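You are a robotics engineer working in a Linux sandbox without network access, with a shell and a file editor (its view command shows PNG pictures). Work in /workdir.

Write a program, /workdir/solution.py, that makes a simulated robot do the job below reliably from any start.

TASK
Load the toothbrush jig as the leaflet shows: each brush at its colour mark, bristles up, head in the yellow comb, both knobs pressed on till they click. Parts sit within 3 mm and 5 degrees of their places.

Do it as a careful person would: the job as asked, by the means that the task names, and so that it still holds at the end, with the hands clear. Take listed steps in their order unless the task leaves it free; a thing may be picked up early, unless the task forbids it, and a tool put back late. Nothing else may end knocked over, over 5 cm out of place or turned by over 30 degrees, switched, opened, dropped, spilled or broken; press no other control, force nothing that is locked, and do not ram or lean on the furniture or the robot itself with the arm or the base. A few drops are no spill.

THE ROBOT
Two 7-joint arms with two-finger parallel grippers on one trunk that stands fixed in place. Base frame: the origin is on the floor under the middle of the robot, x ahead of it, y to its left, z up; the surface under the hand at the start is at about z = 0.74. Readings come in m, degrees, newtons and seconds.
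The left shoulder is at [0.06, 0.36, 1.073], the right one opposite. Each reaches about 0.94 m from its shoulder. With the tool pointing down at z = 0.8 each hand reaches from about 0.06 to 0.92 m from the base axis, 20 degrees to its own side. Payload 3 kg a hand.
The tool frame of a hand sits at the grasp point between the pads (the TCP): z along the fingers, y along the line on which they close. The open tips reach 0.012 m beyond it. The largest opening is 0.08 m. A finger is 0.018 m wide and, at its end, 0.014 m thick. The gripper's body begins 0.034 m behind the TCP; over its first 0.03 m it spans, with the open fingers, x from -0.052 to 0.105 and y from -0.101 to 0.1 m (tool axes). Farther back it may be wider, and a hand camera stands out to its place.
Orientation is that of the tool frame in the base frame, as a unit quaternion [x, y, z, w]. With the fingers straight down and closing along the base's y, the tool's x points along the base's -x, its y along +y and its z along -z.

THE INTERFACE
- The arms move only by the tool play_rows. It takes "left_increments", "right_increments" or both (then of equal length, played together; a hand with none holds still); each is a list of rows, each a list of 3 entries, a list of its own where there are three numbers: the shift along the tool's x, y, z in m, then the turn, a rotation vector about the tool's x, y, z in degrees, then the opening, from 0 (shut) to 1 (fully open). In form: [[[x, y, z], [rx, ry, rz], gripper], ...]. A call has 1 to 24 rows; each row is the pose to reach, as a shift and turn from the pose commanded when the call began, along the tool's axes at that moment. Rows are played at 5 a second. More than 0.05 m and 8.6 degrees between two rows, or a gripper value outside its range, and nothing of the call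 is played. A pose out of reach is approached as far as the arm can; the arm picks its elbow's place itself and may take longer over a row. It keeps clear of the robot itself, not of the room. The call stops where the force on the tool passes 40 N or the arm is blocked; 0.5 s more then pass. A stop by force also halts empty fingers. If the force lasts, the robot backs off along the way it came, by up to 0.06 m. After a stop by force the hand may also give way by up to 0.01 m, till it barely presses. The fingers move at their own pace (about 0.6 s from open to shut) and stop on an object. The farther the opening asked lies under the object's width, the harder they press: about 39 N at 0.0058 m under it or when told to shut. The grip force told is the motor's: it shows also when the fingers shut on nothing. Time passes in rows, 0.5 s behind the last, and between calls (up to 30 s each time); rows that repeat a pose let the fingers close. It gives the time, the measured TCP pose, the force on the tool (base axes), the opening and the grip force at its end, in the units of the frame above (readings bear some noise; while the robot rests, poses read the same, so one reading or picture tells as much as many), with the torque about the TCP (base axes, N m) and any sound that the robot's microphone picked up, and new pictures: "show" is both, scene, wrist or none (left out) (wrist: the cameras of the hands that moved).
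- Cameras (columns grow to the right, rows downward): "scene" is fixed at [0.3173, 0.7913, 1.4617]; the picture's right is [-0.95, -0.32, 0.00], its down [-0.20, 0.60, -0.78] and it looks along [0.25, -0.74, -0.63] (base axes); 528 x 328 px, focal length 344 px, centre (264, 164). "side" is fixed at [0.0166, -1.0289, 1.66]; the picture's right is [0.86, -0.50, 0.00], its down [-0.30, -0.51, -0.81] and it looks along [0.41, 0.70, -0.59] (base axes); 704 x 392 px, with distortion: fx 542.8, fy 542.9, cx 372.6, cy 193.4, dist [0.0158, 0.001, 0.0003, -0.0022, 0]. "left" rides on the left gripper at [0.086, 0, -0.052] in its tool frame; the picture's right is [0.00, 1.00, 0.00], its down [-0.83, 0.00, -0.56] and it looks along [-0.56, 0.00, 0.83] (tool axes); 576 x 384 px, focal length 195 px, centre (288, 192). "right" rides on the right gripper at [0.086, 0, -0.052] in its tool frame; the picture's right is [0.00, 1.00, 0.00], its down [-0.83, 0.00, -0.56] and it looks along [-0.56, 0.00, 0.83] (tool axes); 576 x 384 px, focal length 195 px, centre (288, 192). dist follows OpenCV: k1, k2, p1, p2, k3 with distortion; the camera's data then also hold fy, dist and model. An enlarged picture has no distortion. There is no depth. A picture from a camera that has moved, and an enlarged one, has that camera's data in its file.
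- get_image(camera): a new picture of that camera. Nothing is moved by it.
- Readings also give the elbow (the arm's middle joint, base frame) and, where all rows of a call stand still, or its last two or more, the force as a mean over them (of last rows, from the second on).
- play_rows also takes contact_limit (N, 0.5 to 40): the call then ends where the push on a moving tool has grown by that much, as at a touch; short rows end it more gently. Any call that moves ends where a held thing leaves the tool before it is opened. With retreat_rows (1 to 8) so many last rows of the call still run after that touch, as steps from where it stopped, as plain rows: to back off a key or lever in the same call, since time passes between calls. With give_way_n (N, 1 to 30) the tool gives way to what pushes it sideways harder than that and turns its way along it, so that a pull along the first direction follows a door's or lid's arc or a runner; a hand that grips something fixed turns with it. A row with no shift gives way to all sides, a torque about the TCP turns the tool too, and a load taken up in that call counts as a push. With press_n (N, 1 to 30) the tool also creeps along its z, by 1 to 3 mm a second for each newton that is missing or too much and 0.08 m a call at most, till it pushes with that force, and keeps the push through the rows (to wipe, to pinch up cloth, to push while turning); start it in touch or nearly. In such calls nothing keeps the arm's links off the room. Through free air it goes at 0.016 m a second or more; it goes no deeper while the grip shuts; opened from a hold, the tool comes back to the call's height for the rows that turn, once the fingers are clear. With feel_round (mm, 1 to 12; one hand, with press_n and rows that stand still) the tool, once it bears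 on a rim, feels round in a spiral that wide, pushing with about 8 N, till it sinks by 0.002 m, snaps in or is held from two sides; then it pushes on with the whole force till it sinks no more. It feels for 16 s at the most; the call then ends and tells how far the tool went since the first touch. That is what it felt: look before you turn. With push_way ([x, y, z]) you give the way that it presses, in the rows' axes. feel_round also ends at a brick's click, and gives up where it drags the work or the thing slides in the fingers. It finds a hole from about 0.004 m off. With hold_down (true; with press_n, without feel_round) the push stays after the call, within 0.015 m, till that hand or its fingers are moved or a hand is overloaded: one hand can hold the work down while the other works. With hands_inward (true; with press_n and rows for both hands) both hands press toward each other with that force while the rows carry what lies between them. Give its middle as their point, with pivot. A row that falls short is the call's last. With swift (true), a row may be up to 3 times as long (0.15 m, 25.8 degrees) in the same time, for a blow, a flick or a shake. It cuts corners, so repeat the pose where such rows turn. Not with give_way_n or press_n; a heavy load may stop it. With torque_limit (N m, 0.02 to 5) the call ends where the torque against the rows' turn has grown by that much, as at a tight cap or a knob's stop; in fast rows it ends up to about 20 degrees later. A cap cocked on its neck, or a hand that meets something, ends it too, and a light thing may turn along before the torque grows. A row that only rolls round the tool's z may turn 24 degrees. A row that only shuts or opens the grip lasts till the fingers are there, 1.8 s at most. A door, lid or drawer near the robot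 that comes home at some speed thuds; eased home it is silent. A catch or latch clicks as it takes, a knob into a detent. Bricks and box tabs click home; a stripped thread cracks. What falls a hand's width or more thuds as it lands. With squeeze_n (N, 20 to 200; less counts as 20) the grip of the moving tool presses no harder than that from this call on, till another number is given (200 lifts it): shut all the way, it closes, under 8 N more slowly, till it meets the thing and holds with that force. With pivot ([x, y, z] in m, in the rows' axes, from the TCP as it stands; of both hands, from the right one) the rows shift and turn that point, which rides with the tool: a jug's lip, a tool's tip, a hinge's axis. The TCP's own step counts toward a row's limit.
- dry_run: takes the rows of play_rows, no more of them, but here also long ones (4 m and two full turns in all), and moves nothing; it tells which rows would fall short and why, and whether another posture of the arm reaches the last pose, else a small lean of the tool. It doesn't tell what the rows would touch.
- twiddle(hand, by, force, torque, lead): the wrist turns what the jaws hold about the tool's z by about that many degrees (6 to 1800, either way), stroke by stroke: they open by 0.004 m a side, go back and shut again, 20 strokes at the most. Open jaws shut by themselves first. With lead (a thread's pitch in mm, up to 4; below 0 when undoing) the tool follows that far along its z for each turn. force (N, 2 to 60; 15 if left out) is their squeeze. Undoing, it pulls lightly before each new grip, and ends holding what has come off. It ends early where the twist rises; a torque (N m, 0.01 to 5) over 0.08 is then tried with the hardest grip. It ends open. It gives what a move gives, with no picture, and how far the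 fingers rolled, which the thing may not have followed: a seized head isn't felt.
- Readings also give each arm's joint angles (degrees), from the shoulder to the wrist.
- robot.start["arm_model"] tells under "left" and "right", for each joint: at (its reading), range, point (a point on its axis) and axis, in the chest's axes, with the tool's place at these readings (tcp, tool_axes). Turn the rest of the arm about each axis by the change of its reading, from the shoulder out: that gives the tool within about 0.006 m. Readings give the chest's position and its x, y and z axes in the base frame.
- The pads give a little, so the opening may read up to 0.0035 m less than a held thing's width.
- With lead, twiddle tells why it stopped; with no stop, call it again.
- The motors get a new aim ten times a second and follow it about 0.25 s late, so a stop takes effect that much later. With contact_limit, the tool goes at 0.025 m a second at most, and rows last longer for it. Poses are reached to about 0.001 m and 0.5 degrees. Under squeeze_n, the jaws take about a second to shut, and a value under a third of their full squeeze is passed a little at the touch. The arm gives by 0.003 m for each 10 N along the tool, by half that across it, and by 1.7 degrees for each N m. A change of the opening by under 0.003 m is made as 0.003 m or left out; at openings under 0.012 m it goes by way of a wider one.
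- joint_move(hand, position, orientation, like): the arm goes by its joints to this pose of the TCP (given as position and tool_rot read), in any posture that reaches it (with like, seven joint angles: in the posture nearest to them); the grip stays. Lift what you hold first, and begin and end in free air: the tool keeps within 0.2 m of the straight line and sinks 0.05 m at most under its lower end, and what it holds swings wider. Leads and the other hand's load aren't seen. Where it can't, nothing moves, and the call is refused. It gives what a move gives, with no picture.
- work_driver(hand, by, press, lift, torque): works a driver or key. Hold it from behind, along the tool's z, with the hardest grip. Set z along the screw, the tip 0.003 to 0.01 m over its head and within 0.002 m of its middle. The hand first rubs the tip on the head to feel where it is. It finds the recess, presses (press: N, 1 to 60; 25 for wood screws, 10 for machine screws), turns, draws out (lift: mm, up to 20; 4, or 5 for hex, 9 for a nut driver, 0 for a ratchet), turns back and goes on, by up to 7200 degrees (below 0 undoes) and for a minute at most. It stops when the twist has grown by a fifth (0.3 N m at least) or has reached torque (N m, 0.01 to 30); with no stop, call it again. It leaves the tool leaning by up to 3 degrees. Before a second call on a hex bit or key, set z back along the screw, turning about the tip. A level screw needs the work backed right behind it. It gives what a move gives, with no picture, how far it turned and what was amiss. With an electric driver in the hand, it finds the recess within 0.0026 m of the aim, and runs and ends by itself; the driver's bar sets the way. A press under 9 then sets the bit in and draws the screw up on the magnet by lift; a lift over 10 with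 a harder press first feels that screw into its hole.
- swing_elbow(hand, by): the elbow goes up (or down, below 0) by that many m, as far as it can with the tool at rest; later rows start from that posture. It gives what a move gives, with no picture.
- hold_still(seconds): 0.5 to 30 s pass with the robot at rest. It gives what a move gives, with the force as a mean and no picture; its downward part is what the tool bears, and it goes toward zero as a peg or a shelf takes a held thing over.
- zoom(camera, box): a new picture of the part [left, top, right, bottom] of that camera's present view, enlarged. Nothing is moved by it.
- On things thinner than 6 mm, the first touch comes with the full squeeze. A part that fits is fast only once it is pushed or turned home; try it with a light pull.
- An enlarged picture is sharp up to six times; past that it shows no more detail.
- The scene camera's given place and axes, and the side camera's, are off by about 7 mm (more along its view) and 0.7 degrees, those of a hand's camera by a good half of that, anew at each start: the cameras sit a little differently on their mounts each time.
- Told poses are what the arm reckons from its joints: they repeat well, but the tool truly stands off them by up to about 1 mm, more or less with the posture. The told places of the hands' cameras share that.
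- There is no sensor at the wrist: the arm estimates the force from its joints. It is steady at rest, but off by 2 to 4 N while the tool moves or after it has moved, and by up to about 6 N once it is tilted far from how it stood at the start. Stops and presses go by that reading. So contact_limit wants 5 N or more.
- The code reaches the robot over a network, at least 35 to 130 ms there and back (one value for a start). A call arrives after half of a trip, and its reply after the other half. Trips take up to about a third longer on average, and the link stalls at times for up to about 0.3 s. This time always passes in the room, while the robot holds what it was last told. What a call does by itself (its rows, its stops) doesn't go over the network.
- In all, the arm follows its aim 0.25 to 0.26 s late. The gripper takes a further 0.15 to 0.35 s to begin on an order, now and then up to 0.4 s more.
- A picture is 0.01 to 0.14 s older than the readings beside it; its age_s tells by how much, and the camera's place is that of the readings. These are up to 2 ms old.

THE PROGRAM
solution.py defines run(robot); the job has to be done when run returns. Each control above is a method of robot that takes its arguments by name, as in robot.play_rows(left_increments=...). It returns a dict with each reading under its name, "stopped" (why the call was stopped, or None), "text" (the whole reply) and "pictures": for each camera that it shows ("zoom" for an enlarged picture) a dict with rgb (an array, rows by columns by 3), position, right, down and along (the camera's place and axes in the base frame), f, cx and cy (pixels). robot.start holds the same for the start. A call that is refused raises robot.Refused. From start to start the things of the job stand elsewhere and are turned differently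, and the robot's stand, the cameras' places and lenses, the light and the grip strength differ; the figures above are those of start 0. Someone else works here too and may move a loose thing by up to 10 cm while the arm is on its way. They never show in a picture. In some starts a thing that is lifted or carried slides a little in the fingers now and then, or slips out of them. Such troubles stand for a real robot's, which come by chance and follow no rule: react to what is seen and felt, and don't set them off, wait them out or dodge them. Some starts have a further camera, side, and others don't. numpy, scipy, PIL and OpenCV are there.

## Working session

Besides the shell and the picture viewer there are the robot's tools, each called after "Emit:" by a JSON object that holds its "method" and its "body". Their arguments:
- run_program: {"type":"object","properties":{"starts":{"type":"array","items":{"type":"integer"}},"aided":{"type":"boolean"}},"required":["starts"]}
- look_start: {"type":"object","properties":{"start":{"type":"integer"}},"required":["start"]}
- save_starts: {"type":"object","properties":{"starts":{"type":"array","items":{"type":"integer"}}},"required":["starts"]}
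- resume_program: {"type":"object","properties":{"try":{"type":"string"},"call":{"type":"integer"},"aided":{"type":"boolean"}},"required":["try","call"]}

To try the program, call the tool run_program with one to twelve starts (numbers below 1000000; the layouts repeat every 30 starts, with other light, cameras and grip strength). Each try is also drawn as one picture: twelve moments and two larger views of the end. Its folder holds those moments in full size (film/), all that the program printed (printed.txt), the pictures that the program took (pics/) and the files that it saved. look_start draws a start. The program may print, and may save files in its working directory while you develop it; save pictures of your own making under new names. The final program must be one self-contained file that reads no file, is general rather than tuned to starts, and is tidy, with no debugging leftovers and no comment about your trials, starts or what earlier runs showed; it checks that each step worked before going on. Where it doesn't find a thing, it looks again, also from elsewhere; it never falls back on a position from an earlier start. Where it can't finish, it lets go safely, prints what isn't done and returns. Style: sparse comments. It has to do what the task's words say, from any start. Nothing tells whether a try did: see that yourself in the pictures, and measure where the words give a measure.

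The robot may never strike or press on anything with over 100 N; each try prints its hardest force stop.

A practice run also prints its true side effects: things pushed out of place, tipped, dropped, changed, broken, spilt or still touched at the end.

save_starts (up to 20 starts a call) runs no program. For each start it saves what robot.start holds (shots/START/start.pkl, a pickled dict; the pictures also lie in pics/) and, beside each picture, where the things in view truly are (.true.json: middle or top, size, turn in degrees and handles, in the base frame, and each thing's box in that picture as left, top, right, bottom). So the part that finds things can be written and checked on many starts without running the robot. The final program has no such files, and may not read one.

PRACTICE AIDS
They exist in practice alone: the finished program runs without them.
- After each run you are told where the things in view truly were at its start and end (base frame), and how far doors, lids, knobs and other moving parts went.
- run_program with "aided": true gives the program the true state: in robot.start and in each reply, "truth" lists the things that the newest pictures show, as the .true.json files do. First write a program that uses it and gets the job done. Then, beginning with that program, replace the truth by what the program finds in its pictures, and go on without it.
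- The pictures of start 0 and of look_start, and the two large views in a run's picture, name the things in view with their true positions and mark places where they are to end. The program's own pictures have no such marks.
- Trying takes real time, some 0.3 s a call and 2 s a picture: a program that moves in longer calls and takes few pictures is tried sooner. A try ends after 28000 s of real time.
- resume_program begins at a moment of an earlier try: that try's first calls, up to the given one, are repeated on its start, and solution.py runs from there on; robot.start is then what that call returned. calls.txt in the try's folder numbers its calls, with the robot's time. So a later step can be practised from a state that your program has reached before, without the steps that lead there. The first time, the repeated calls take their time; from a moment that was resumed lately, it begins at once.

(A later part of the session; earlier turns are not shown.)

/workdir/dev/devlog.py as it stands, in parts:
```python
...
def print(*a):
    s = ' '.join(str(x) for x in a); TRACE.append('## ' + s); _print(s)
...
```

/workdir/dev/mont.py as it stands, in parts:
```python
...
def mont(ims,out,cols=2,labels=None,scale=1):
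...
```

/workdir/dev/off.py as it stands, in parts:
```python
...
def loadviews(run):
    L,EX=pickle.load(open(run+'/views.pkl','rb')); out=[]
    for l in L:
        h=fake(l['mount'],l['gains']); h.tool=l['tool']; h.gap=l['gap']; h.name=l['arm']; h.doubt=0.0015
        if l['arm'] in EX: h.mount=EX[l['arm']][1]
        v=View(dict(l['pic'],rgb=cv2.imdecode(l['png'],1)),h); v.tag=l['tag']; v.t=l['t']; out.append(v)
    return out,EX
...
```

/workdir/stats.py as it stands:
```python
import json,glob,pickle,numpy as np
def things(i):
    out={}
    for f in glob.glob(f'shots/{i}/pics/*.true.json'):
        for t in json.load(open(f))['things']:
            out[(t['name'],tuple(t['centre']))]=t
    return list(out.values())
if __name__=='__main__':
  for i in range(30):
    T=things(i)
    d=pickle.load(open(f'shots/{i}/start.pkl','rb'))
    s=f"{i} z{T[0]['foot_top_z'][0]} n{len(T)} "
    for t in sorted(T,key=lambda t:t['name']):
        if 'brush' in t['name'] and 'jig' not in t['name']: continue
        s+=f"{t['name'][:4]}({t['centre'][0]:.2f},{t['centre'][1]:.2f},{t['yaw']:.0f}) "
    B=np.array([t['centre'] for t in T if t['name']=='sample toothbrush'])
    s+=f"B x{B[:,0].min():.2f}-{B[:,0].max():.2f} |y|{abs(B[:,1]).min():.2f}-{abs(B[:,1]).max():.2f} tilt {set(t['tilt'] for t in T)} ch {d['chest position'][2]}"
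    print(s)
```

```bash
cd /workdir; cat dev/p3_vision.py
```

```text
# ---------------------------------------------------------------- vision

HUES = {"red": (0, 14), "orange": (27, 12), "brass": (38, 14), "yellow": (51, 11),
        "green": (135, 35), "blue": (226, 28), "pink": (328, 20)}


class View:
    """A picture of a hand camera."""

    def __init__(self, picture, hand):
        self.hand, self.tool, self.gap = hand, hand.tool.copy(), hand.gap
        self.rgb = picture["rgb"]
        self.f, self.centre = picture["f"], np.array([picture["cx"], picture["cy"]]) - 0.5
        self.size = np.array(self.rgb.shape[1::-1])
        self.told = pose(*picture["position"])
        u, _, vt = np.linalg.svd(np.column_stack([picture[k] for k in ("right", "down", "along")]))
        self.told[:3, :3] = u @ vt
        self.shades = {}

    @property
    def frame(self):
        return self.told @ self.hand.mount

    def project(self, points, frame=None):
        """Pixels and depths."""
        frame = self.frame if frame is None else frame
        p = (points - frame[:3, 3]) @ frame[:3, :3]
        return self.centre + self.f * p[..., :2] / np.maximum(p[..., 2:], 1e-4), p[..., 2]

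    def shows(self, points, obstacles=None, border=2):
        pixels, depth = self.project(points)
        seen = (depth > 0.02) & ((pixels > border) & (pixels < self.size - 1 - border)).all(-1)
        eye = self.frame[:3, 3]
        own = Boxes([(self.tool, finger_pieces(self.gap) + PALM)])
        seen[seen] = ~own.hide(eye, points[seen], self.hand.doubt)
        if obstacles is not None:
            seen[seen] = ~obstacles.hide(eye, points[seen], 0.5 * MM)
        return seen

    def shade(self, name):
        """How strongly each pixel shows a colour, or how light or dark it is."""
        if name not in self.shades:
            rgb = cv2.GaussianBlur(self.rgb.astype(np.float32), (0, 0), 0.6) * self.hand.gains
            if name.startswith("not "):
                value = -self.shade(name[4:])
            elif name in ("light", "dark"):
                value = np.sqrt(rgb.mean(2) / 255) * (1.5 if name == "light" else -1.5)
            else:
                hue, width = HUES[name]
                off = np.abs(wrap(cv2.cvtColor(rgb, cv2.COLOR_RGB2HSV)[..., 0], hue) - hue)
                value = np.ptp(rgb, axis=2) / (rgb.max(2) + 15) * np.clip(2 - off / width * 1.25, 0, 1)
            self.shades[name] = value.astype(np.float32)
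        return self.shades[name]

    def sample(self, name, pixels):
        pixels = pixels.astype(np.float32)
        return cv2.remap(self.shade(name), pixels[..., 0], pixels[..., 1], cv2.INTER_LINEAR,
                         borderMode=cv2.BORDER_REPLICATE)

    def silhouette(self, T, pieces):
        """Points on the outline of the pieces, in their frame, and its outward normals in the picture."""
        covered = np.zeros(self.rgb.shape[:2], np.uint8)
        points, normals = [np.zeros((0, 3))], [np.zeros((0, 2))]
        camera = inv(T) @ self.frame
        for piece in pieces:
            pixels, depth = self.project(piece, camera)
            if depth.min() < 0.012 or (pixels.max(0) < 0).any() or (pixels.min(0) > self.size).any():
                continue
            hull = cv2.convexHull(pixels.astype(np.float32), returnPoints=False)[:, 0]
            cv2.fillConvexPoly(covered, np.round(pixels[hull] * 8).astype(np.int32), 1, shift=3)
            for a, b in zip(hull, np.roll(hull, -1)):
                step = pixels[b] - pixels[a]
                length = norm(step)
                if length > 1:
                    n = int(np.clip(length / 5, 1, 12))
                    points.append(piece[a] + np.outer((np.arange(n) + 0.5) / n, piece[b] - piece[a]))
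                    normals.append(np.tile([step[1] / length, -step[0] / length], (n, 1)))
        points, normals = np.vstack(points), np.vstack(normals)
        outside = self.project(points, camera)[0] + 2 * normals
        u, v = np.clip(np.round(outside), 0, self.size - 1).astype(int).T
        free = covered[v, u] == 0
        return points[free], normals[free]

    def edges(self, T, outline, reach, obstacles=None):
        """Pairs the outline with the edges within reach of it."""
        found = []
        for shade, pieces in outline:
            points, normals = self.silhouette(T, pieces)
            seen = self.shows(apply(T, points), obstacles, 4)
            points, normals = points[seen], normals[seen]
            if not len(points):
                continue
            pixels, depth = self.project(apply(T, points))
            span = np.maximum(reach * self.f / depth, 2.5)
            steps = np.linspace(-1, 1, 25)
            line = pixels[:, None] + normals[:, None] * (span[:, None] * steps)[..., None]
            width = normals[:, None] * np.maximum(span / 10, 1.2)[:, None, None]
            aside = normals[:, None, ::-1] * [1, -1]
            drop = sum(self.sample(shade, line - width + k * aside) - self.sample(shade, line + width + k * aside)
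                       for k in (-1, 0, 1)) / 3
            best = np.clip((drop * (1 - 0.4 * steps ** 2)).argmax(1), 1, 23)
            before, peak, after = (drop[np.arange(len(best)), best + k] for k in (-1, 0, 1))
            fine = np.clip((before - after) / (2 * np.minimum(before - 2 * peak + after, -1e-6)), -1, 1)
            place = (pixels * normals).sum(1) + span * (steps[best] + fine / 12)
            found.append((points, normals, place, depth / self.f, np.clip((peak - 0.03) / 0.09, 0, 1)))
        return Edges(self, found)


class Edges:
    def __init__(self, view, found):
        self.view = view
        empty = (np.zeros((0, 3)), np.zeros((0, 2)), np.zeros(0), np.zeros(0), np.zeros(0))
        self.points, self.normals, self.place, self.pixel, self.strength = (
            np.concatenate(column) for column in zip(empty, *found))

    def misses(self, T, frame=None):
        """How far the outline at T lies from its edges."""
        pixels = self.view.project(apply(T, self.points), frame)[0]
        return ((pixels * self.normals).sum(1) - self.place) * self.pixel

    def residuals(self, T, reach, frame=None):
        noise = np.hypot(0.25 * reach, 0.4 * self.pixel)
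        miss = self.misses(T, frame) / noise
        return np.sign(miss) * np.sqrt(np.log1p(miss ** 2) * self.strength)

    def agreeing(self, T):
        return (np.abs(self.misses(T)) < 0.7 * MM + 0.6 * self.pixel) & (self.strength > 0.3)


FLAT, ROUND, FREE, UPRIGHT = (0, 1, 5), (0, 1), (0, 1, 2, 3, 4, 5), (0, 1, 2, 4, 5)


def fit(outline, T, views, freedom=FLAT, obstacles=None, reaches=(5, 2.5, 1.2)):
    """Moves an outline onto its edges; gives the pose and the share of the outline that agrees."""
    def moved(x):
        v = np.zeros(6)
        v[list(freedom)] = x * MM
        v[3:] *= 10
        return T @ twist(v)

    for reach in np.array(reaches) * MM:
        found = [view.edges(T, outline, reach, obstacles) for view in views]
        if sum(e.strength.sum() for e in found) < 10:
            return T, 0.0
        T = moved(least_squares(lambda x: np.concatenate([e.residuals(moved(x), reach) for e in found] + [x * 0.2]),
                                np.zeros(len(freedom)), diff_step=1e-3, xtol=1e-3, ftol=1e-4, max_nfev=15).x)
    return T, np.concatenate([e.agreeing(T) for e in found]).mean()


class TopView:
    """The views laid flat onto a level patch, to search for parts."""
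    CELL = 2 * MM

    def __init__(self, views, middle, half, obstacles=None):
        self.views, self.obstacles, self.layers = views, obstacles, {}
        self.x, self.y = (np.arange(m - h, m + h, self.CELL) for m, h in zip(middle, half))

    def layer(self, z):
        """For each view, the pixels of the cells at this height and the cells that it shows best."""
        if z not in self.layers:
            points = np.stack(np.meshgrid(self.x, self.y, [z], indexing="ij"), -1)[:, :, 0]
            merit = [np.full(points.shape[:2], 1e-9)]
            for view in self.views:
                seen = view.shows(points.reshape(-1, 3), self.obstacles).reshape(points.shape[:2])
                ray = view.frame[:3, 3] - points
                merit.append(seen * view.f * ray[..., 2] ** 2 / norm(ray, axis=-1) ** 3)
            best = np.argmax(merit, 0) - 1
            self.layers[z] = [(view.project(points)[0], best == i) for i, view in enumerate(self.views)]
        return self.layers[z]

    def shade(self, name, z):
        """Not a number where no view shows the cell."""
        flat = np.full((len(self.x), len(self.y)), np.nan, np.float32)
        for view, (pixels, cells) in zip(self.views, self.layer(z)):
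            flat[cells] = view.sample(name, pixels)[cells]
        return flat

    def search(self, terms, yaws, z, count, apart):
        """The best places for a pattern. A term is a map and the (weight, areas) that are summed over it."""
        best, best_yaw = None, np.zeros((len(self.x), len(self.y)))
        for yaw in yaws:
            score = sum(cv2.filter2D(flat, -1, self.kernel(areas, yaw), borderType=cv2.BORDER_CONSTANT)
                        for flat, areas in terms)
            best = score if best is None else np.maximum(best, score)
            best_yaw[score >= best] = yaw
        places = []
        for _ in range(count):
            i, j = np.unravel_index(best.argmax(), best.shape)
            places.append((best[i, j], pose(self.x[i], self.y[j], z, best_yaw[i, j])))
            offset = np.stack(np.meshgrid(self.x - self.x[i], self.y - self.y[j], indexing="ij"), -1)
            local = np.abs(offset @ places[-1][1][:2, :2])
            best[(local < apart).all(-1)] = -1
        return places

    def kernel(self, areas, yaw):
        r = int(max(norm(piece[:, :2], axis=1).max() for _, pieces in areas for piece in pieces) / self.CELL) + 1
        kernel = np.zeros((2 * r + 1, 2 * r + 1), np.float32)
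        for weight, pieces in areas:
            cover = np.zeros((6 * r + 3, 6 * r + 3), np.uint8)
            for piece in pieces:
                corners = apply(pose(yaw=yaw), piece)[:, 1::-1] * 3 / self.CELL + 3 * r + 1
                cv2.fillConvexPoly(cover, cv2.convexHull(np.round(corners * 8).astype(np.int32)), 255, shift=3)
            cover = cv2.resize(cover, kernel.shape, interpolation=cv2.INTER_AREA)
            kernel += weight * cover / cover.sum()
        return kernel


def level(flat, low, high, unseen=0.0):
    return np.nan_to_num(np.clip((flat - low) / (high - low), 0, 1), nan=unseen).astype(np.float32)


def spot_jig(views, z):
    """The light plate on its dark mat, with colour marks along its front."""
    top = TopView(views, (0.65, 0), (0.33, 0.55))
    light = top.shade("light", z)
    mat = np.nanpercentile(light, 20)
    colour = np.max([top.shade(c, z) for c in ("green", "pink", "orange")], 0)
    rim = [block((-117, -108), (-176, 176), (0,))] + [block((-117, 100), (166 * s, 176 * s), (0,)) for s in (1, -1)]
    around = [block((-135, -124), (-185, 185), (0,))] + [block((-130, 100), (184 * s, 194 * s), (0,)) for s in (1, -1)]
    score, T = top.search([(level(light, mat * 1.1, mat * 1.35, 0.5), [(1.0, rim), (-1.0, around)]),
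                           (level(colour, 0.1, 0.3), [(1.0, [mark(y, 2) for y in SLOTS])])],
                          np.arange(-30, 31, 2), z, 1, (0.1, 0.1))[0]
    return T if score > 0.7 else None


def read_marks(views, jig):
    """The colour of each mark, from left to right."""
    walls, colours = Boxes([(jig, WALLS)]), []
    for y in SLOTS:
        points = apply(jig, np.vstack([mark(y, 3), mark(y, 5)]))
        votes = {colour: [] for colour in ("green", "pink", "orange")}
        for view, colour in itertools.product(views, votes):
            pixels = view.project(points[view.shows(points, walls)])[0]
            if len(pixels):
                votes[colour] += list(view.sample(colour, pixels[None])[0])
        strength = {colour: np.median(values) if values else 0 for colour, values in votes.items()}
        colour = max(strength, key=strength.get)
        colours.append(colour if strength[colour] > 0.15 else "white")
    return colours


def jig_outline(marks):
    return [("dark", SOCKETS)] + [(colour, [mark(y) for c, y in zip(marks, SLOTS) if c == colour])
                                  for colour in sorted(set(marks) - {"white"})]


def calibrate(hand, views, jig, outline):
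    """Finds how the camera truly sits on the hand, and the jig's pose, from views of the jig."""
    def moved(x):
        return hand.mount @ twist(x[:6] * MM * [1, 1, 1, 5, 5, 5]), jig @ twist(np.r_[x[6:9], 0, 0, x[9] * 5] * MM)

    def residuals(x):
        mount, T = moved(x)
        return np.concatenate([e.residuals(T, reach, e.view.told @ mount) for e in found] + [x * 0.1])

    found = []
    for view in views:
        rough, agreement = fit(outline + [("light", PLATE_RIM)], jig, [view], FLAT, None, (14, 8, 4))
        rough, agreement = fit(outline, rough, [view], FREE, Boxes([(rough, WALLS + POSTS)]), (3, 1.5))
        if agreement > 0.6:
            found.append(view.edges(rough, outline, 1.5 * MM, Boxes([(rough, WALLS + POSTS)])))
    if len(found) < len(views) / 2:
        return jig, 0.0
    for reach in np.array((40, 10, 3, 1.5, 1.0)) * MM:
        hand.mount, jig = moved(least_squares(residuals, np.zeros(10), diff_step=1e-3, max_nfev=20).x)
        if reach < 5 * MM:
            found = [view.edges(jig, outline, reach, Boxes([(jig, WALLS + POSTS)])) for view in views]
    return jig, np.concatenate([e.agreeing(jig) for e in found]).mean()


def flat_block(x, y):
    return block(x, y, (0,))


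def pattern(top, kind, table):
    """The terms that score about 1 where a part of this kind lies."""
    if kind in BRUSHES.values():
        body = [flat_block((-85, -22), (-4, 4)), flat_block((30, 62), (-2, 2))]
        around = [flat_block((-90, 90), (11 * s, 15 * s)) for s in (1, -1)]
        beyond = [flat_block((99 * s, 110 * s), (-5, 5)) for s in (1, -1)]
        neck = [flat_block((38, 58), (6 * s, 9 * s)) for s in (1, -1)]
        pads = [flat_block((-14, -3), (-2, 2)), flat_block((9, 23), (-3, 3))]
        head = [flat_block((68, 88), (-4, 4))]
        if kind.colour != "white":
            flat = level(top.shade(kind.colour, table + 7 * MM), 0.12, 0.35)
            return [(flat, [(0.8, body), (0.25, head), (-0.8, around), (-0.2, beyond), (-0.2, neck), (-0.4, pads)])]
        light = np.nan_to_num(top.shade("light", table + 7 * MM))
        ridge = level(cv2.morphologyEx(light, cv2.MORPH_TOPHAT, np.ones((13, 13))), 0.03, 0.12)
        blue = level(top.shade("blue", table + 9 * MM), 0.08, 0.25)
        tinted = level(np.max([top.shade(c, table + 7 * MM) for c in HUES], 0), 0.15, 0.3)
        return [(ridge, [(0.5, body), (-0.4, around), (-0.1, beyond)]), (tinted, [(-0.7, body)]),
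                (blue, [(0.4, pads), (0.1, head), (0.1, [flat_block((-94, -89), (-3, 3))]), (-0.4, around)])]
    low, high = (top.shade(kind.colour, table + z * MM) for z in ((2, 8) if kind is BAR else (3, 15)))
    flat = level(np.fmin(low, high), 0.12, 0.3)
    if kind is KNOB:
        ring = [disc(19 * np.cos(a), 19 * np.sin(a), 0, 4) for a in np.arange(12) * np.pi / 6]
        return [(flat, [(1.0, [disc(0, 0, 0, 8)]), (-2.0, ring)])]
    end, side = kind.half / MM, kind.width / MM / 2
    return [(flat, [(1.0, [flat_block((-end, end), (2 - side, side - 2))]),
                    (-0.5, [flat_block((-end, end), ((side + 6) * s, (side + 12) * s)) for s in (1, -1)])])]


def settle(kind, T, views, obstacles):
    """The pose of a part that lies near T, and how well its outline agrees."""
    starts = [T]
    if kind in COMBS.values():
        starts += [T @ pose(x * MM) for x in (-10, 10, -20, 20)]
    fits = [fit(kind.outline, S, views, ROUND if kind is KNOB else FLAT, obstacles, (8, 4, 2, 1.2)) for S in starts]
    return max(fits, key=lambda result: result[1])


def detect(top, kind, count, table):
    """The poses of up to so many parts of a kind."""
    yaws = [0] if kind is KNOB else np.arange(0, 360, 4) if kind in BRUSHES.values() else np.arange(0, 180, 1.5)
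    apart = (kind.half * 1.2 + 5 * MM, kind.width)
    found = []
    for score, T in top.search(pattern(top, kind, table), yaws, table, count + 2, apart):
        if score > 0.3:
            shown = [view for view in top.views if view.shows(apply(T, np.vstack(kind.solid))).any()]
            shown.sort(key=lambda view: norm(view.frame[:3, 3] - T[:3, 3]))
            T, agreement = settle(kind, T, shown[:2], top.obstacles)
            DEBUG.append((kind, score, agreement, T))
            if agreement > 0.55 and all(norm(T[:2, 3] - other[:2, 3]) > 10 * MM for _, other in found):
                found.append((score + agreement, T))
    return [T for _, T in sorted(found, key=lambda item: -item[0])[:count]]


DEBUG = []
```

```bash
cd /workdir; cat dev/p4_hand.py dev/t_survey.py dev/devlog.py dev/build.sh dev/off.py dev/td.py dev/mont.py
```

```text
# ---------------------------------------------------------------- hands

DOWN = np.diag([-1.0, 1.0, -1.0, 1.0])
OPEN = 0.08
WRIST, WRIST_ASIDE, STRETCH = 0.207, 0.088, 0.712


def tool_pose(x, y, z, yaw=0.0, pitch=0.0, roll=0.0):
    """At yaw 0 the fingers point down and close along y, with the camera on the robot's side."""
    return pose(x, y, z, yaw, pitch, roll) @ DOWN


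class Hand:
    def __init__(self, robot, name):
        self.robot, self.name, self.side = robot, name, 1 if name == "left" else -1
        chest, axes = np.array(robot.start["chest position"]), np.array(robot.start["chest axes"])
        self.shoulder = chest + robot.start["arm_model"][name]["point"][0] @ axes
        self.mount, self.doubt = np.eye(4), 7 * MM
        rgb = robot.start["pictures"][name]["rgb"][:250].reshape(-1, 3) + 1.0
        self.gains = np.median(rgb.mean(1, keepdims=True) / rgb, 0).astype(np.float32)
        self.read(robot.start)
        self.opening = self.gap
        first = View(robot.start["pictures"][name], self)
        self.camera, self.f, self.centre, self.size = inv(self.tool) @ first.told, first.f, first.centre, first.size

    def read(self, reply):
        self.tool = pose(*reply[self.name + "_position"])
        self.tool[:3, :3] = Rotation.from_quat(reply[self.name + "_tool_rot"]).as_matrix()
        self.gap, self.force = reply[self.name + "_finger_gap"], np.array(reply[self.name + "_force"])
        self.reply = reply

    def split(self, T):
        """A pose as position, yaw and lean; the yaw is the one that the wrist can turn to."""
        axis = np.cross([0, 0, -1], T[:3, 2])
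        lean = axis / max(norm(axis), 1e-9) * np.arccos(np.clip(-T[2, 2], -1, 1))
        yaw = angles(twist(np.r_[0, 0, 0, -lean]) @ T @ DOWN)[0]
        return np.r_[T[:3, 3], wrap(yaw, self.bearing(T) - 45 * self.side), np.degrees(lean)]

    @staticmethod
    def join(v):
        return twist(np.r_[v[:3], np.radians(v[4:])]) @ tool_pose(0, 0, 0, v[3])

    def bearing(self, T):
        x, y, _ = apply(T, (0, 0, -WRIST)) - self.shoulder
        return np.degrees(np.arctan2(y, x))

    def spare_reach(self, T):
        v = apply(T, (0, 0, -WRIST)) - self.shoulder
        along = v @ T[:3, 2]
        return STRETCH - np.hypot(along, norm(v - along * T[:3, 2]) - WRIST_ASIDE)

    def spare_turn(self, T):
        return 164 - abs(self.split(T)[3] - self.bearing(T) + 45 * self.side)

    def reaches(self, T):
        return self.spare_reach(T) > 0 and self.spare_turn(T) > 14

    def within_reach(self, T):
        """The pose, drawn towards the shoulder as far as needed."""
        T = T.copy()
        while self.spare_reach(T) < 0.008:
            T[:2, 3] += (self.shoulder - T[:3, 3])[:2] * 0.01
        return T

    def play(self, steps, gaps=None, **options):
        """Plays poses given relative to the commanded one."""
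        gaps = [self.opening] * len(steps) if gaps is None else gaps
        rows = [[step[:3, 3].tolist(), Rotation.from_matrix(step[:3, :3]).as_rotvec(degrees=True).tolist(),
                 float(np.clip(gap / OPEN, 0, 1))] for step, gap in zip(steps, gaps)]
        self.opening = gaps[-1]
        self.read(self.robot.play_rows(**{self.name + "_increments": rows}, **options))
        return self.reply["stopped"]

    def path(self, targets, stride):
        points, poses = [self.split(T) for T in (self.tool, *targets)], []
            turn = abs(b[3] - a[3]) + norm(b[4:] - a[4:])
            n = int(max(norm(b[:3] - a[:3]) / stride, turn / 7.5)) + 1
            poses += [self.join(a + (b - a) * k / n) for k in range(1, n + 1)]
        return poses

    def move(self, *targets, gap=None, stride=0.04, **options):
        """Goes through the poses; gives the reason if it was stopped."""
        poses = self.path(targets, stride)
        poses.append(poses[-1])
        self.opening = self.opening if gap is None else gap
        for chunk in np.array_split(np.array(poses), -(-len(poses) // 22)):
            stopped = self.play([inv(self.tool) @ T for T in chunk], **options)
            if stopped:
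                return stopped
        return None

    def look(self, points=None):
        """A picture, enlarged round the points if there are any."""
        if points is not None:
            frame = self.tool @ self.camera @ self.mount
            p = apply(inv(frame), points)
            pixels = np.clip(self.centre + self.f * p[:, :2] / np.maximum(p[:, 2:], 0.01), 0, self.size)
            half = self.size / 2 * np.clip(((np.ptp(pixels, axis=0) + 12) / self.size).max(), 1 / 6, 1)
            middle = np.clip((pixels.min(0) + pixels.max(0)) / 2, half, self.size - half)
            if half[0] < 0.42 * self.size[0]:
                box = np.round(np.r_[middle - half, middle + half]).astype(int).tolist()
                return View(self.robot.zoom(camera=self.name, box=box)["pictures"]["zoom"], self)
        return View(self.robot.get_image(camera=self.name)["pictures"][self.name], self)


def run(robot):
    hands = [Hand(robot, "left"), Hand(robot, "right")]
    def park(h): h.move(tool_pose(0.38, 0.5 * h.side, 1.0))
    park(hands[1])
    L = hands[0]
    L.move(tool_pose(0.58, 0.08, 1.0), gap=OPEN)
    TAG[0] = 'first'; v = L.look()
    jig = spot_jig([v], 0.75)
    jig, a = fit([("light", PLATE_RIM), ("dark", SOCKETS)], jig, [v], FLAT, None, (8, 4, 2))
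    marks = read_marks([v], jig); note(show(jig), a, marks)
    for h in hands:
        s = h.side; views = []
        x, y, z = jig[:3, 3]
        for k, (T, aims) in enumerate([(tool_pose(x - 0.01, y + 0.05 * s, z + 0.15), (1, -1)),
                  (tool_pose(x - 0.05, y + 0.05 * s, z + 0.13, 60 * s), (s,)),
                  (tool_pose(x - 0.08, y + 0.10 * s, z + 0.12, 0, -25), (s,)),
                  (tool_pose(x - 0.05, y + 0.14 * s, z + 0.14, -45 * s, 20), (s,)),
                  (tool_pose(x + 0.05, y + 0.13 * s, z + 0.14, -90 * s), (s, -s))]):
            h.move(h.within_reach(T))
            TAG[0] = f'cal{k}'
            for e in aims:
                views.append(h.look(apply(jig, block((-125, 70), (60 * e, 185 * e), (0,)))))
        TAG[0] = 'survey'; h.look()
        for T in (tool_pose(x + 0.06, y + 0.28 * s, z + 0.25), tool_pose(x - 0.26, y + 0.25 * s, z + 0.25)):
            h.move(h.within_reach(T)); h.look()
        J, a = calibrate(h, views, jig, jig_outline(marks))
        print(h.name, show(J), round(a, 2), show(h.mount))
        EXTRA[h.name] = (J, h.mount)
        park(h)
    print(''.join(m[0] for m in marks))


# ---- development only
import pickle, time
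VIEWS = []
_view_init = View.__init__
def _logged(self, picture, hand):
    _view_init(self, picture, hand)
    ok, jpg = cv2.imencode('.png', picture['rgb'])
    VIEWS.append(dict(arm=hand.name, tool=self.tool, gap=self.gap, mount=hand.mount.copy(), gains=hand.gains, t=hand.reply.get('time_s'),
                      pic={k: v for k, v in picture.items() if k != 'rgb'}, png=jpg, tag=TAG[0]))
    self.index = len(VIEWS) - 1
TAG = ['']
View.__init__ = _logged
_read = Hand.read
TRACE = []
def _read2(self, reply):
    _read(self, reply)
    extra = [l for l in reply['text'].split('\n') if not l.startswith(('time_s', 'left_', 'right_', 'chest', 'left joints', 'right joints'))]
    TRACE.append(f"{reply['time_s']:.1f} {self.name[0]} {np.round(self.tool[:3,3]*1000,1).tolist()} {np.round(self.split(self.tool)[3:6],1).tolist()} gap {self.gap*1000:.1f} grip {reply[self.name+'_grip_force']} F {self.force.tolist()} M {reply[self.name+'_moment']} q {[round(q) for q in reply[self.name+'_joint angles']]} v{len(VIEWS)} {' | '.join(extra)}")
Hand.read = _read2
_print = print
def print(*a):
    s = ' '.join(str(x) for x in a); TRACE.append('## ' + s); _print(s)
def note(*a):
    TRACE.append('#  ' + ' '.join(str(np.round(x, 4).tolist()) if isinstance(x, (np.ndarray, np.floating)) else str(x) for x in a))
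def show(T):
    return np.round(np.r_[T[:3, 3] * 1000, angles(T)], 2).tolist()
EXTRA = {}
_run = run
def run(robot):
    t0 = time.time()
    try:
        _run(robot)
    finally:
        _print('real', round(time.time() - t0), 'cpu', round(time.process_time()))
        pickle.dump((VIEWS, EXTRA), open('views.pkl', 'wb'))
        open('trace.txt', 'w').write('\n'.join(TRACE))
#!/bin/bash
# build.sh [test.py] : development build with logging
cd /workdir/dev; cat p[0-9]*.py $1 devlog.py > ../solution.py; python3 -m py_compile ../solution.py
"""offline helpers"""
import sys,glob,pickle,types,time,json
sys.path.insert(0,'/workdir/dev'); sys.path.insert(0,'/workdir')
from mont import mont
src=''.join(open(f).read() for f in sorted(glob.glob('/workdir/dev/p[0-9]*.py')))
exec(compile(src,'/tmp/all.py','exec'),globals()); open('/tmp/all.py','w').write(src)
np.set_printoptions(precision=3,suppress=True,linewidth=170)
def fake(mount=None,gains=None):
    return types.SimpleNamespace(mount=np.eye(4) if mount is None else mount,gains=np.ones(3,np.float32) if gains is None else gains,doubt=0.004,tool=np.eye(4),gap=0.08)
def mkview(l,hand):
    T=np.eye(4); T[:3,:3]=Rotation.from_quat(l['q']).as_matrix(); T[:3,3]=l['p']
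    hand.tool=T; hand.gap=l['gap']; v=View(l['pic'],hand); v.tag=l.get('tag'); return v
def draw(view,outline,T,obstacles=None,reach=0.0012,k=1,im=None):
    if im is None: im=cv2.resize(view.rgb,None,fx=k,fy=k,interpolation=cv2.INTER_CUBIC)
    e=view.edges(T,outline,reach,obstacles); px=view.project(apply(T,e.points))[0]; ok=e.agreeing(T)
    for p,o in zip(px,ok): cv2.circle(im,tuple(np.round(((p+0.5)*k-0.5)*8).astype(int)),6,(0,255,0) if o else (255,0,255),-1,shift=3)
    return im
def loadviews(run):
    L,EX=pickle.load(open(run+'/views.pkl','rb')); out=[]
    for l in L:
        h=fake(l['mount'],l['gains']); h.tool=l['tool']; h.gap=l['gap']; h.name=l['arm']; h.doubt=0.0015
        if l['arm'] in EX: h.mount=EX[l['arm']][1]
        v=View(dict(l['pic'],rgb=cv2.imdecode(l['png'],1)),h); v.tag=l['tag']; v.t=l['t']; out.append(v)
    return out,EX
from stats import things
def truthkind(t):
    return {'handle comb':COMBS['blue'],'neck comb':COMBS['yellow'],'keeper bar':BAR,'push knob':KNOB}.get(t['name'])
STOCK=[(COMBS['blue'],1),(COMBS['yellow'],1),(BAR,1),(KNOB,2),(BRUSHES['green'],2),(BRUSHES['pink'],2),(BRUSHES['orange'],2),(BRUSHES['white'],4)]
from off import *
for run in sys.argv[1:]:
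    i=int(run.split('start')[-1])%30
    V,EX=loadviews(run); J=EX['left'][0]; V=[v for v in V if v.tag in('survey','first')][:7]
    t0=time.time()
    top=TopView(V,(0.63,J[1,3]),(0.40,0.68),Boxes([(J,WALLS+POSTS)]))
    T=things(i)
    for kind,n in STOCK:
        DEBUG.clear(); F=detect(top,kind,n,J[2,3]-PLATE); s=f'{kind.colour} {len(F)}/{n}: '
        for k,sc,ag,P in DEBUG:
            t=min(T,key=lambda t:norm(np.array(t['centre'][:2])-P[:2,3])); e=(P[:2,3]-t['centre'][:2])*1000
            s+=f"[{sc:.2f} {ag:.2f} "+(f"{(e@P[:2,:2]).round(1)} {0 if k is KNOB else wrap(angles(P)[0]-t['yaw']):.1f}] " if norm(e)<30 else f"FALSE {P[:2,3]}] ")
        print(s)
    print(run,time.time()-t0)
import pickle,sys,numpy as np,cv2
def mont(ims,out,cols=2,labels=None,scale=1):
    h=max(i.shape[0] for i in ims); w=max(i.shape[1] for i in ims)
    rows=(len(ims)+cols-1)//cols
    W=np.zeros((rows*h,cols*w,3),np.uint8)
    for k,im in enumerate(ims):
        im=np.ascontiguousarray(im).copy()
        if im.ndim==2: im=np.dstack([im]*3)
        if labels: cv2.putText(im,str(labels[k]),(4,14),0,0.5,(255,255,0),1)
        W[(k//cols)*h:(k//cols)*h+im.shape[0],(k%cols)*w:(k%cols)*w+im.shape[1]]=im
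    if scale!=1: W=cv2.resize(W,None,fx=scale,fy=scale,interpolation=cv2.INTER_AREA if scale<1 else cv2.INTER_CUBIC)
    cv2.imwrite(out,W[:,:,::-1])
if __name__=='__main__':
    L={l['tag']:l for l in pickle.load(open(sys.argv[1]+'/log.pkl','rb'))}
    tags=sys.argv[2:]
    mont([L[t]['pic']['rgb'] for t in tags],'pics/v.png',2,tags)
```

```bash
cd /workdir; sed -i "s#f'shots/#f'/workdir/shots/#g" stats.py; cd dev; python3 td.py ../runs/010_start*
```

```text
blue 1/1: [0.99 0.96 [-2.8 -0.1] 179.6] [0.39 0.32 FALSE [0.415 0.162]] [0.38 0.48 FALSE [ 0.358 -0.179]] 
yellow 1/1: [0.99 0.77 [-1.  -0.3] 0.6] [0.39 0.44 FALSE [0.796 0.205]] [0.38 0.27 FALSE [ 0.813 -0.139]] 
red 1/1: [1.00 0.97 [-0.5 -1. ] -179.8] [0.38 0.46 FALSE [0.877 0.15 ]] [0.38 0.47 FALSE [ 0.878 -0.252]] 
brass 2/2: [0.97 0.78 [-0.6  0.4] 0.0] [0.93 0.83 [-0.8 -0.9] 0.0] [0.72 0.59 FALSE [0.761 0.225]] [0.69 0.40 FALSE [0.798 0.181]] 
green 2/2: [0.92 0.71 [1.3 1.2] -0.2] [0.91 0.59 [ 0.  -0.1] 1.7] [0.53 0.06 FALSE [ 0.535 -0.317]] [0.51 0.07 FALSE [ 0.534 -0.315]] 
pink 1/2: [0.94 0.60 [0.7 1.1] 1.6] [0.90 0.52 [1.3 0.2] 0.7] [0.54 0.12 FALSE [0.682 0.192]] [0.53 0.17 FALSE [0.668 0.414]] 
orange 1/2: [0.99 0.50 [ 0.2 -0.7] -0.6] [0.89 0.56 [ 1.6 -1.3] -0.7] [0.58 0.12 FALSE [0.758 0.197]] [0.52 0.18 FALSE [ 0.676 -0.231]] 
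white 4/4: [1.06 0.76 [1.3 1.4] 0.5] [1.01 0.71 [ 1.1 -0.5] 0.1] [0.99 0.78 [1.5 1.2] -0.4] [0.96 0.70 [0.7 0.7] 0.9] [0.42 0.16 FALSE [ 0.367 -0.149]] [0.40 0.28 FALSE [ 0.908 -0.18 ]] 
../runs/010_start0 24.443719387054443
blue 1/1: [0.99 0.99 [0.5 0.3] 0.2] [0.39 0.50 FALSE [ 0.452 -0.083]] [0.38 0.52 FALSE [0.367 0.253]] 
yellow 1/1: [0.95 0.68 [-0.4 -0.2] -179.8] [0.39 0.67 [-0.4 -0.2] -179.8] [0.39 0.30 FALSE [ 0.796 -0.015]] 
red 1/1: [1.00 1.00 [0.4 0.4] 179.8] [0.39 0.35 FALSE [0.879 0.161]] [0.39 0.29 FALSE [ 0.88  -0.279]] 
brass 2/2: [0.97 0.92 [-0.4 -1.4] 0.0] [0.72 0.62 FALSE [0.799 0.009]] [0.68 0.40 FALSE [0.571 0.02 ]] [0.65 0.45 FALSE [ 0.7   -0.268]] 
green 2/2: [0.94 0.63 [ 0.8 -0.7] -0.9] [0.93 0.81 [0.3 0.8] 0.1] [0.54 0.22 FALSE [0.562 0.718]] [0.54 0.20 FALSE [ 0.365 -0.278]] 
pink 1/2: [0.92 0.51 [1.7 0.7] -0.3] [0.82 0.59 [ 1.3 -0.3] -1.1] [0.56 0.13 FALSE [ 0.821 -0.067]] [0.53 0.10 FALSE [ 0.834 -0.288]] 
orange 0/2: [0.99 0.52 [0.6 0.3] 1.2] [0.89 0.53 [0.7 0. ] -1.4] [0.55 0.14 FALSE [0.754 0.426]] [0.55 0.11 FALSE [ 0.658 -0.088]] 
white 4/4: [1.06 0.83 [ 0.9 -0. ] 0.1] [1.06 0.78 [0.2 0.1] 1.2] [1.03 0.62 [ 0.1 -1.2] -1.6] [1.02 0.84 [1.1 1.5] 0.2] [0.44 0.25 FALSE [0.909 0.278]] [0.40 0.17 FALSE [ 0.449 -0.046]] 
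../runs/010_start1 24.16141939163208
blue 1/1: [0.99 0.91 [0.9 0.3] -0.1] [0.38 0.33 [-18.8   5.2] 118.3] [0.38 0.42 FALSE [ 0.397 -0.189]] 
yellow 1/1: [0.98 0.65 [-0.6 -0.2] -1.0] [0.39 0.33 FALSE [ 0.833 -0.177]] [0.38 0.22 FALSE [0.803 0.171]] 
red 1/1: [1.00 0.98 [-0.1 -0.7] 179.4] [0.39 0.52 FALSE [ 0.868 -0.178]] [0.38 0.44 FALSE [0.871 0.229]] 
brass 2/2: [0.95 0.93 [-0.4 -0.3] 0.0] [0.70 0.56 FALSE [0.731 0.337]] [0.69 0.29 FALSE [ 0.578 -0.083]] [0.65 0.43 FALSE [0.762 0.486]] 
green 2/2: [0.92 0.76 [-0.4  0.6] -0.3] [0.78 0.74 [-0.2  0.4] -0.4] [0.53 0.21 FALSE [ 0.461 -0.444]] [0.46 0.21 FALSE [ 0.461 -0.444]] 
pink 2/2: [0.81 0.67 [ 2.1 -1.4] -0.0] [0.79 0.58 [1.  0.2] 1.5] [0.51 0.14 FALSE [ 0.957 -0.173]] [0.50 0.27 FALSE [ 0.867 -0.373]] 
orange 1/2: [0.99 0.71 [ 2.1 -0.4] 1.6] [0.94 0.44 [-0.9 -0.6] -1.7] [0.57 0.20 FALSE [ 0.7   -0.366]] [0.56 0.14 FALSE [0.722 0.31 ]] 
white 4/4: [1.04 0.84 [0.7 0.6] 0.8] [1.01 0.74 [1.9 0.3] -0.2] [1.01 0.73 [ 2.4 -0.3] 0.5] [0.98 0.71 [0.2 0.3] 1.8] [0.61 0.17 FALSE [0.478 0.107]] [0.41 0.19 FALSE [ 0.406 -0.159]] 
../runs/010_start2 24.74598741531372
```

View /workdir/start0/pics/000_side.png

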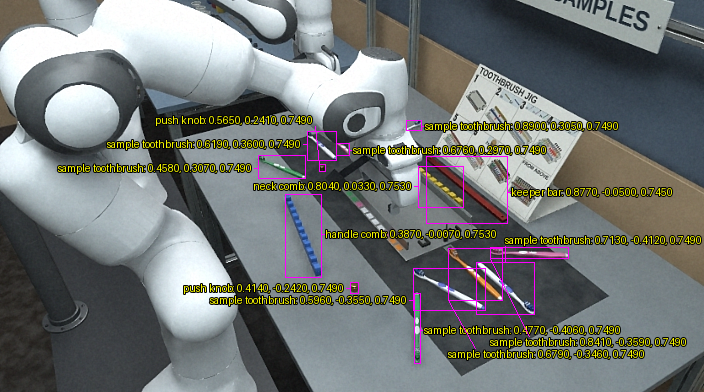

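View /workdir/start0/pics/000_scene.png

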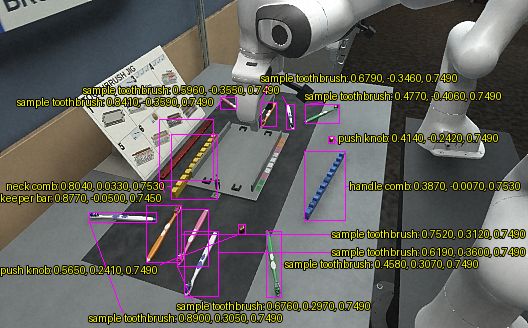

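```bash
cd /workdir/dev; cat > t1.py <<'E'
from off import *
for i in (1,2):
    print([ (t['name'],t['centre']) for t in things(i) if 'brush' not in t['name'] or 'jig' in t['name']])
print(things(0)[0])
V,EX=loadviews('../runs/010_start1'); V=[v for v in V if v.tag in('survey','first')]
mont([v.rgb for v in V],'../pics/v.png',3,[str(v.tool[:3,3].round(2)) for v in V])
E
python3 t1.py
```

```text
[('handle comb', [0.409, 0.085, 0.753]), ('neck comb', [0.807, 0.157, 0.753]), ('keeper bar', [0.879, -0.061, 0.745]), ('push knob', [0.605, 0.345, 0.749]), ('push knob', [0.499, 0.055, 0.749])]
[('handle comb', [0.439, -0.021, 0.753]), ('neck comb', [0.817, -0.002, 0.753]), ('keeper bar', [0.869, 0.026, 0.745]), ('push knob', [0.49, 0.165, 0.749]), ('push knob', [0.532, -0.154, 0.749])]
{'name': 'handle comb', 'centre': [0.387, -0.007, 0.753], 'size': [0.312, 0.014, 0.026], 'yaw': -99.0, 'tilt': 0, 'foot_top_z': [0.74, 0.766], 'box': [75, 0, 285, 45]}
```

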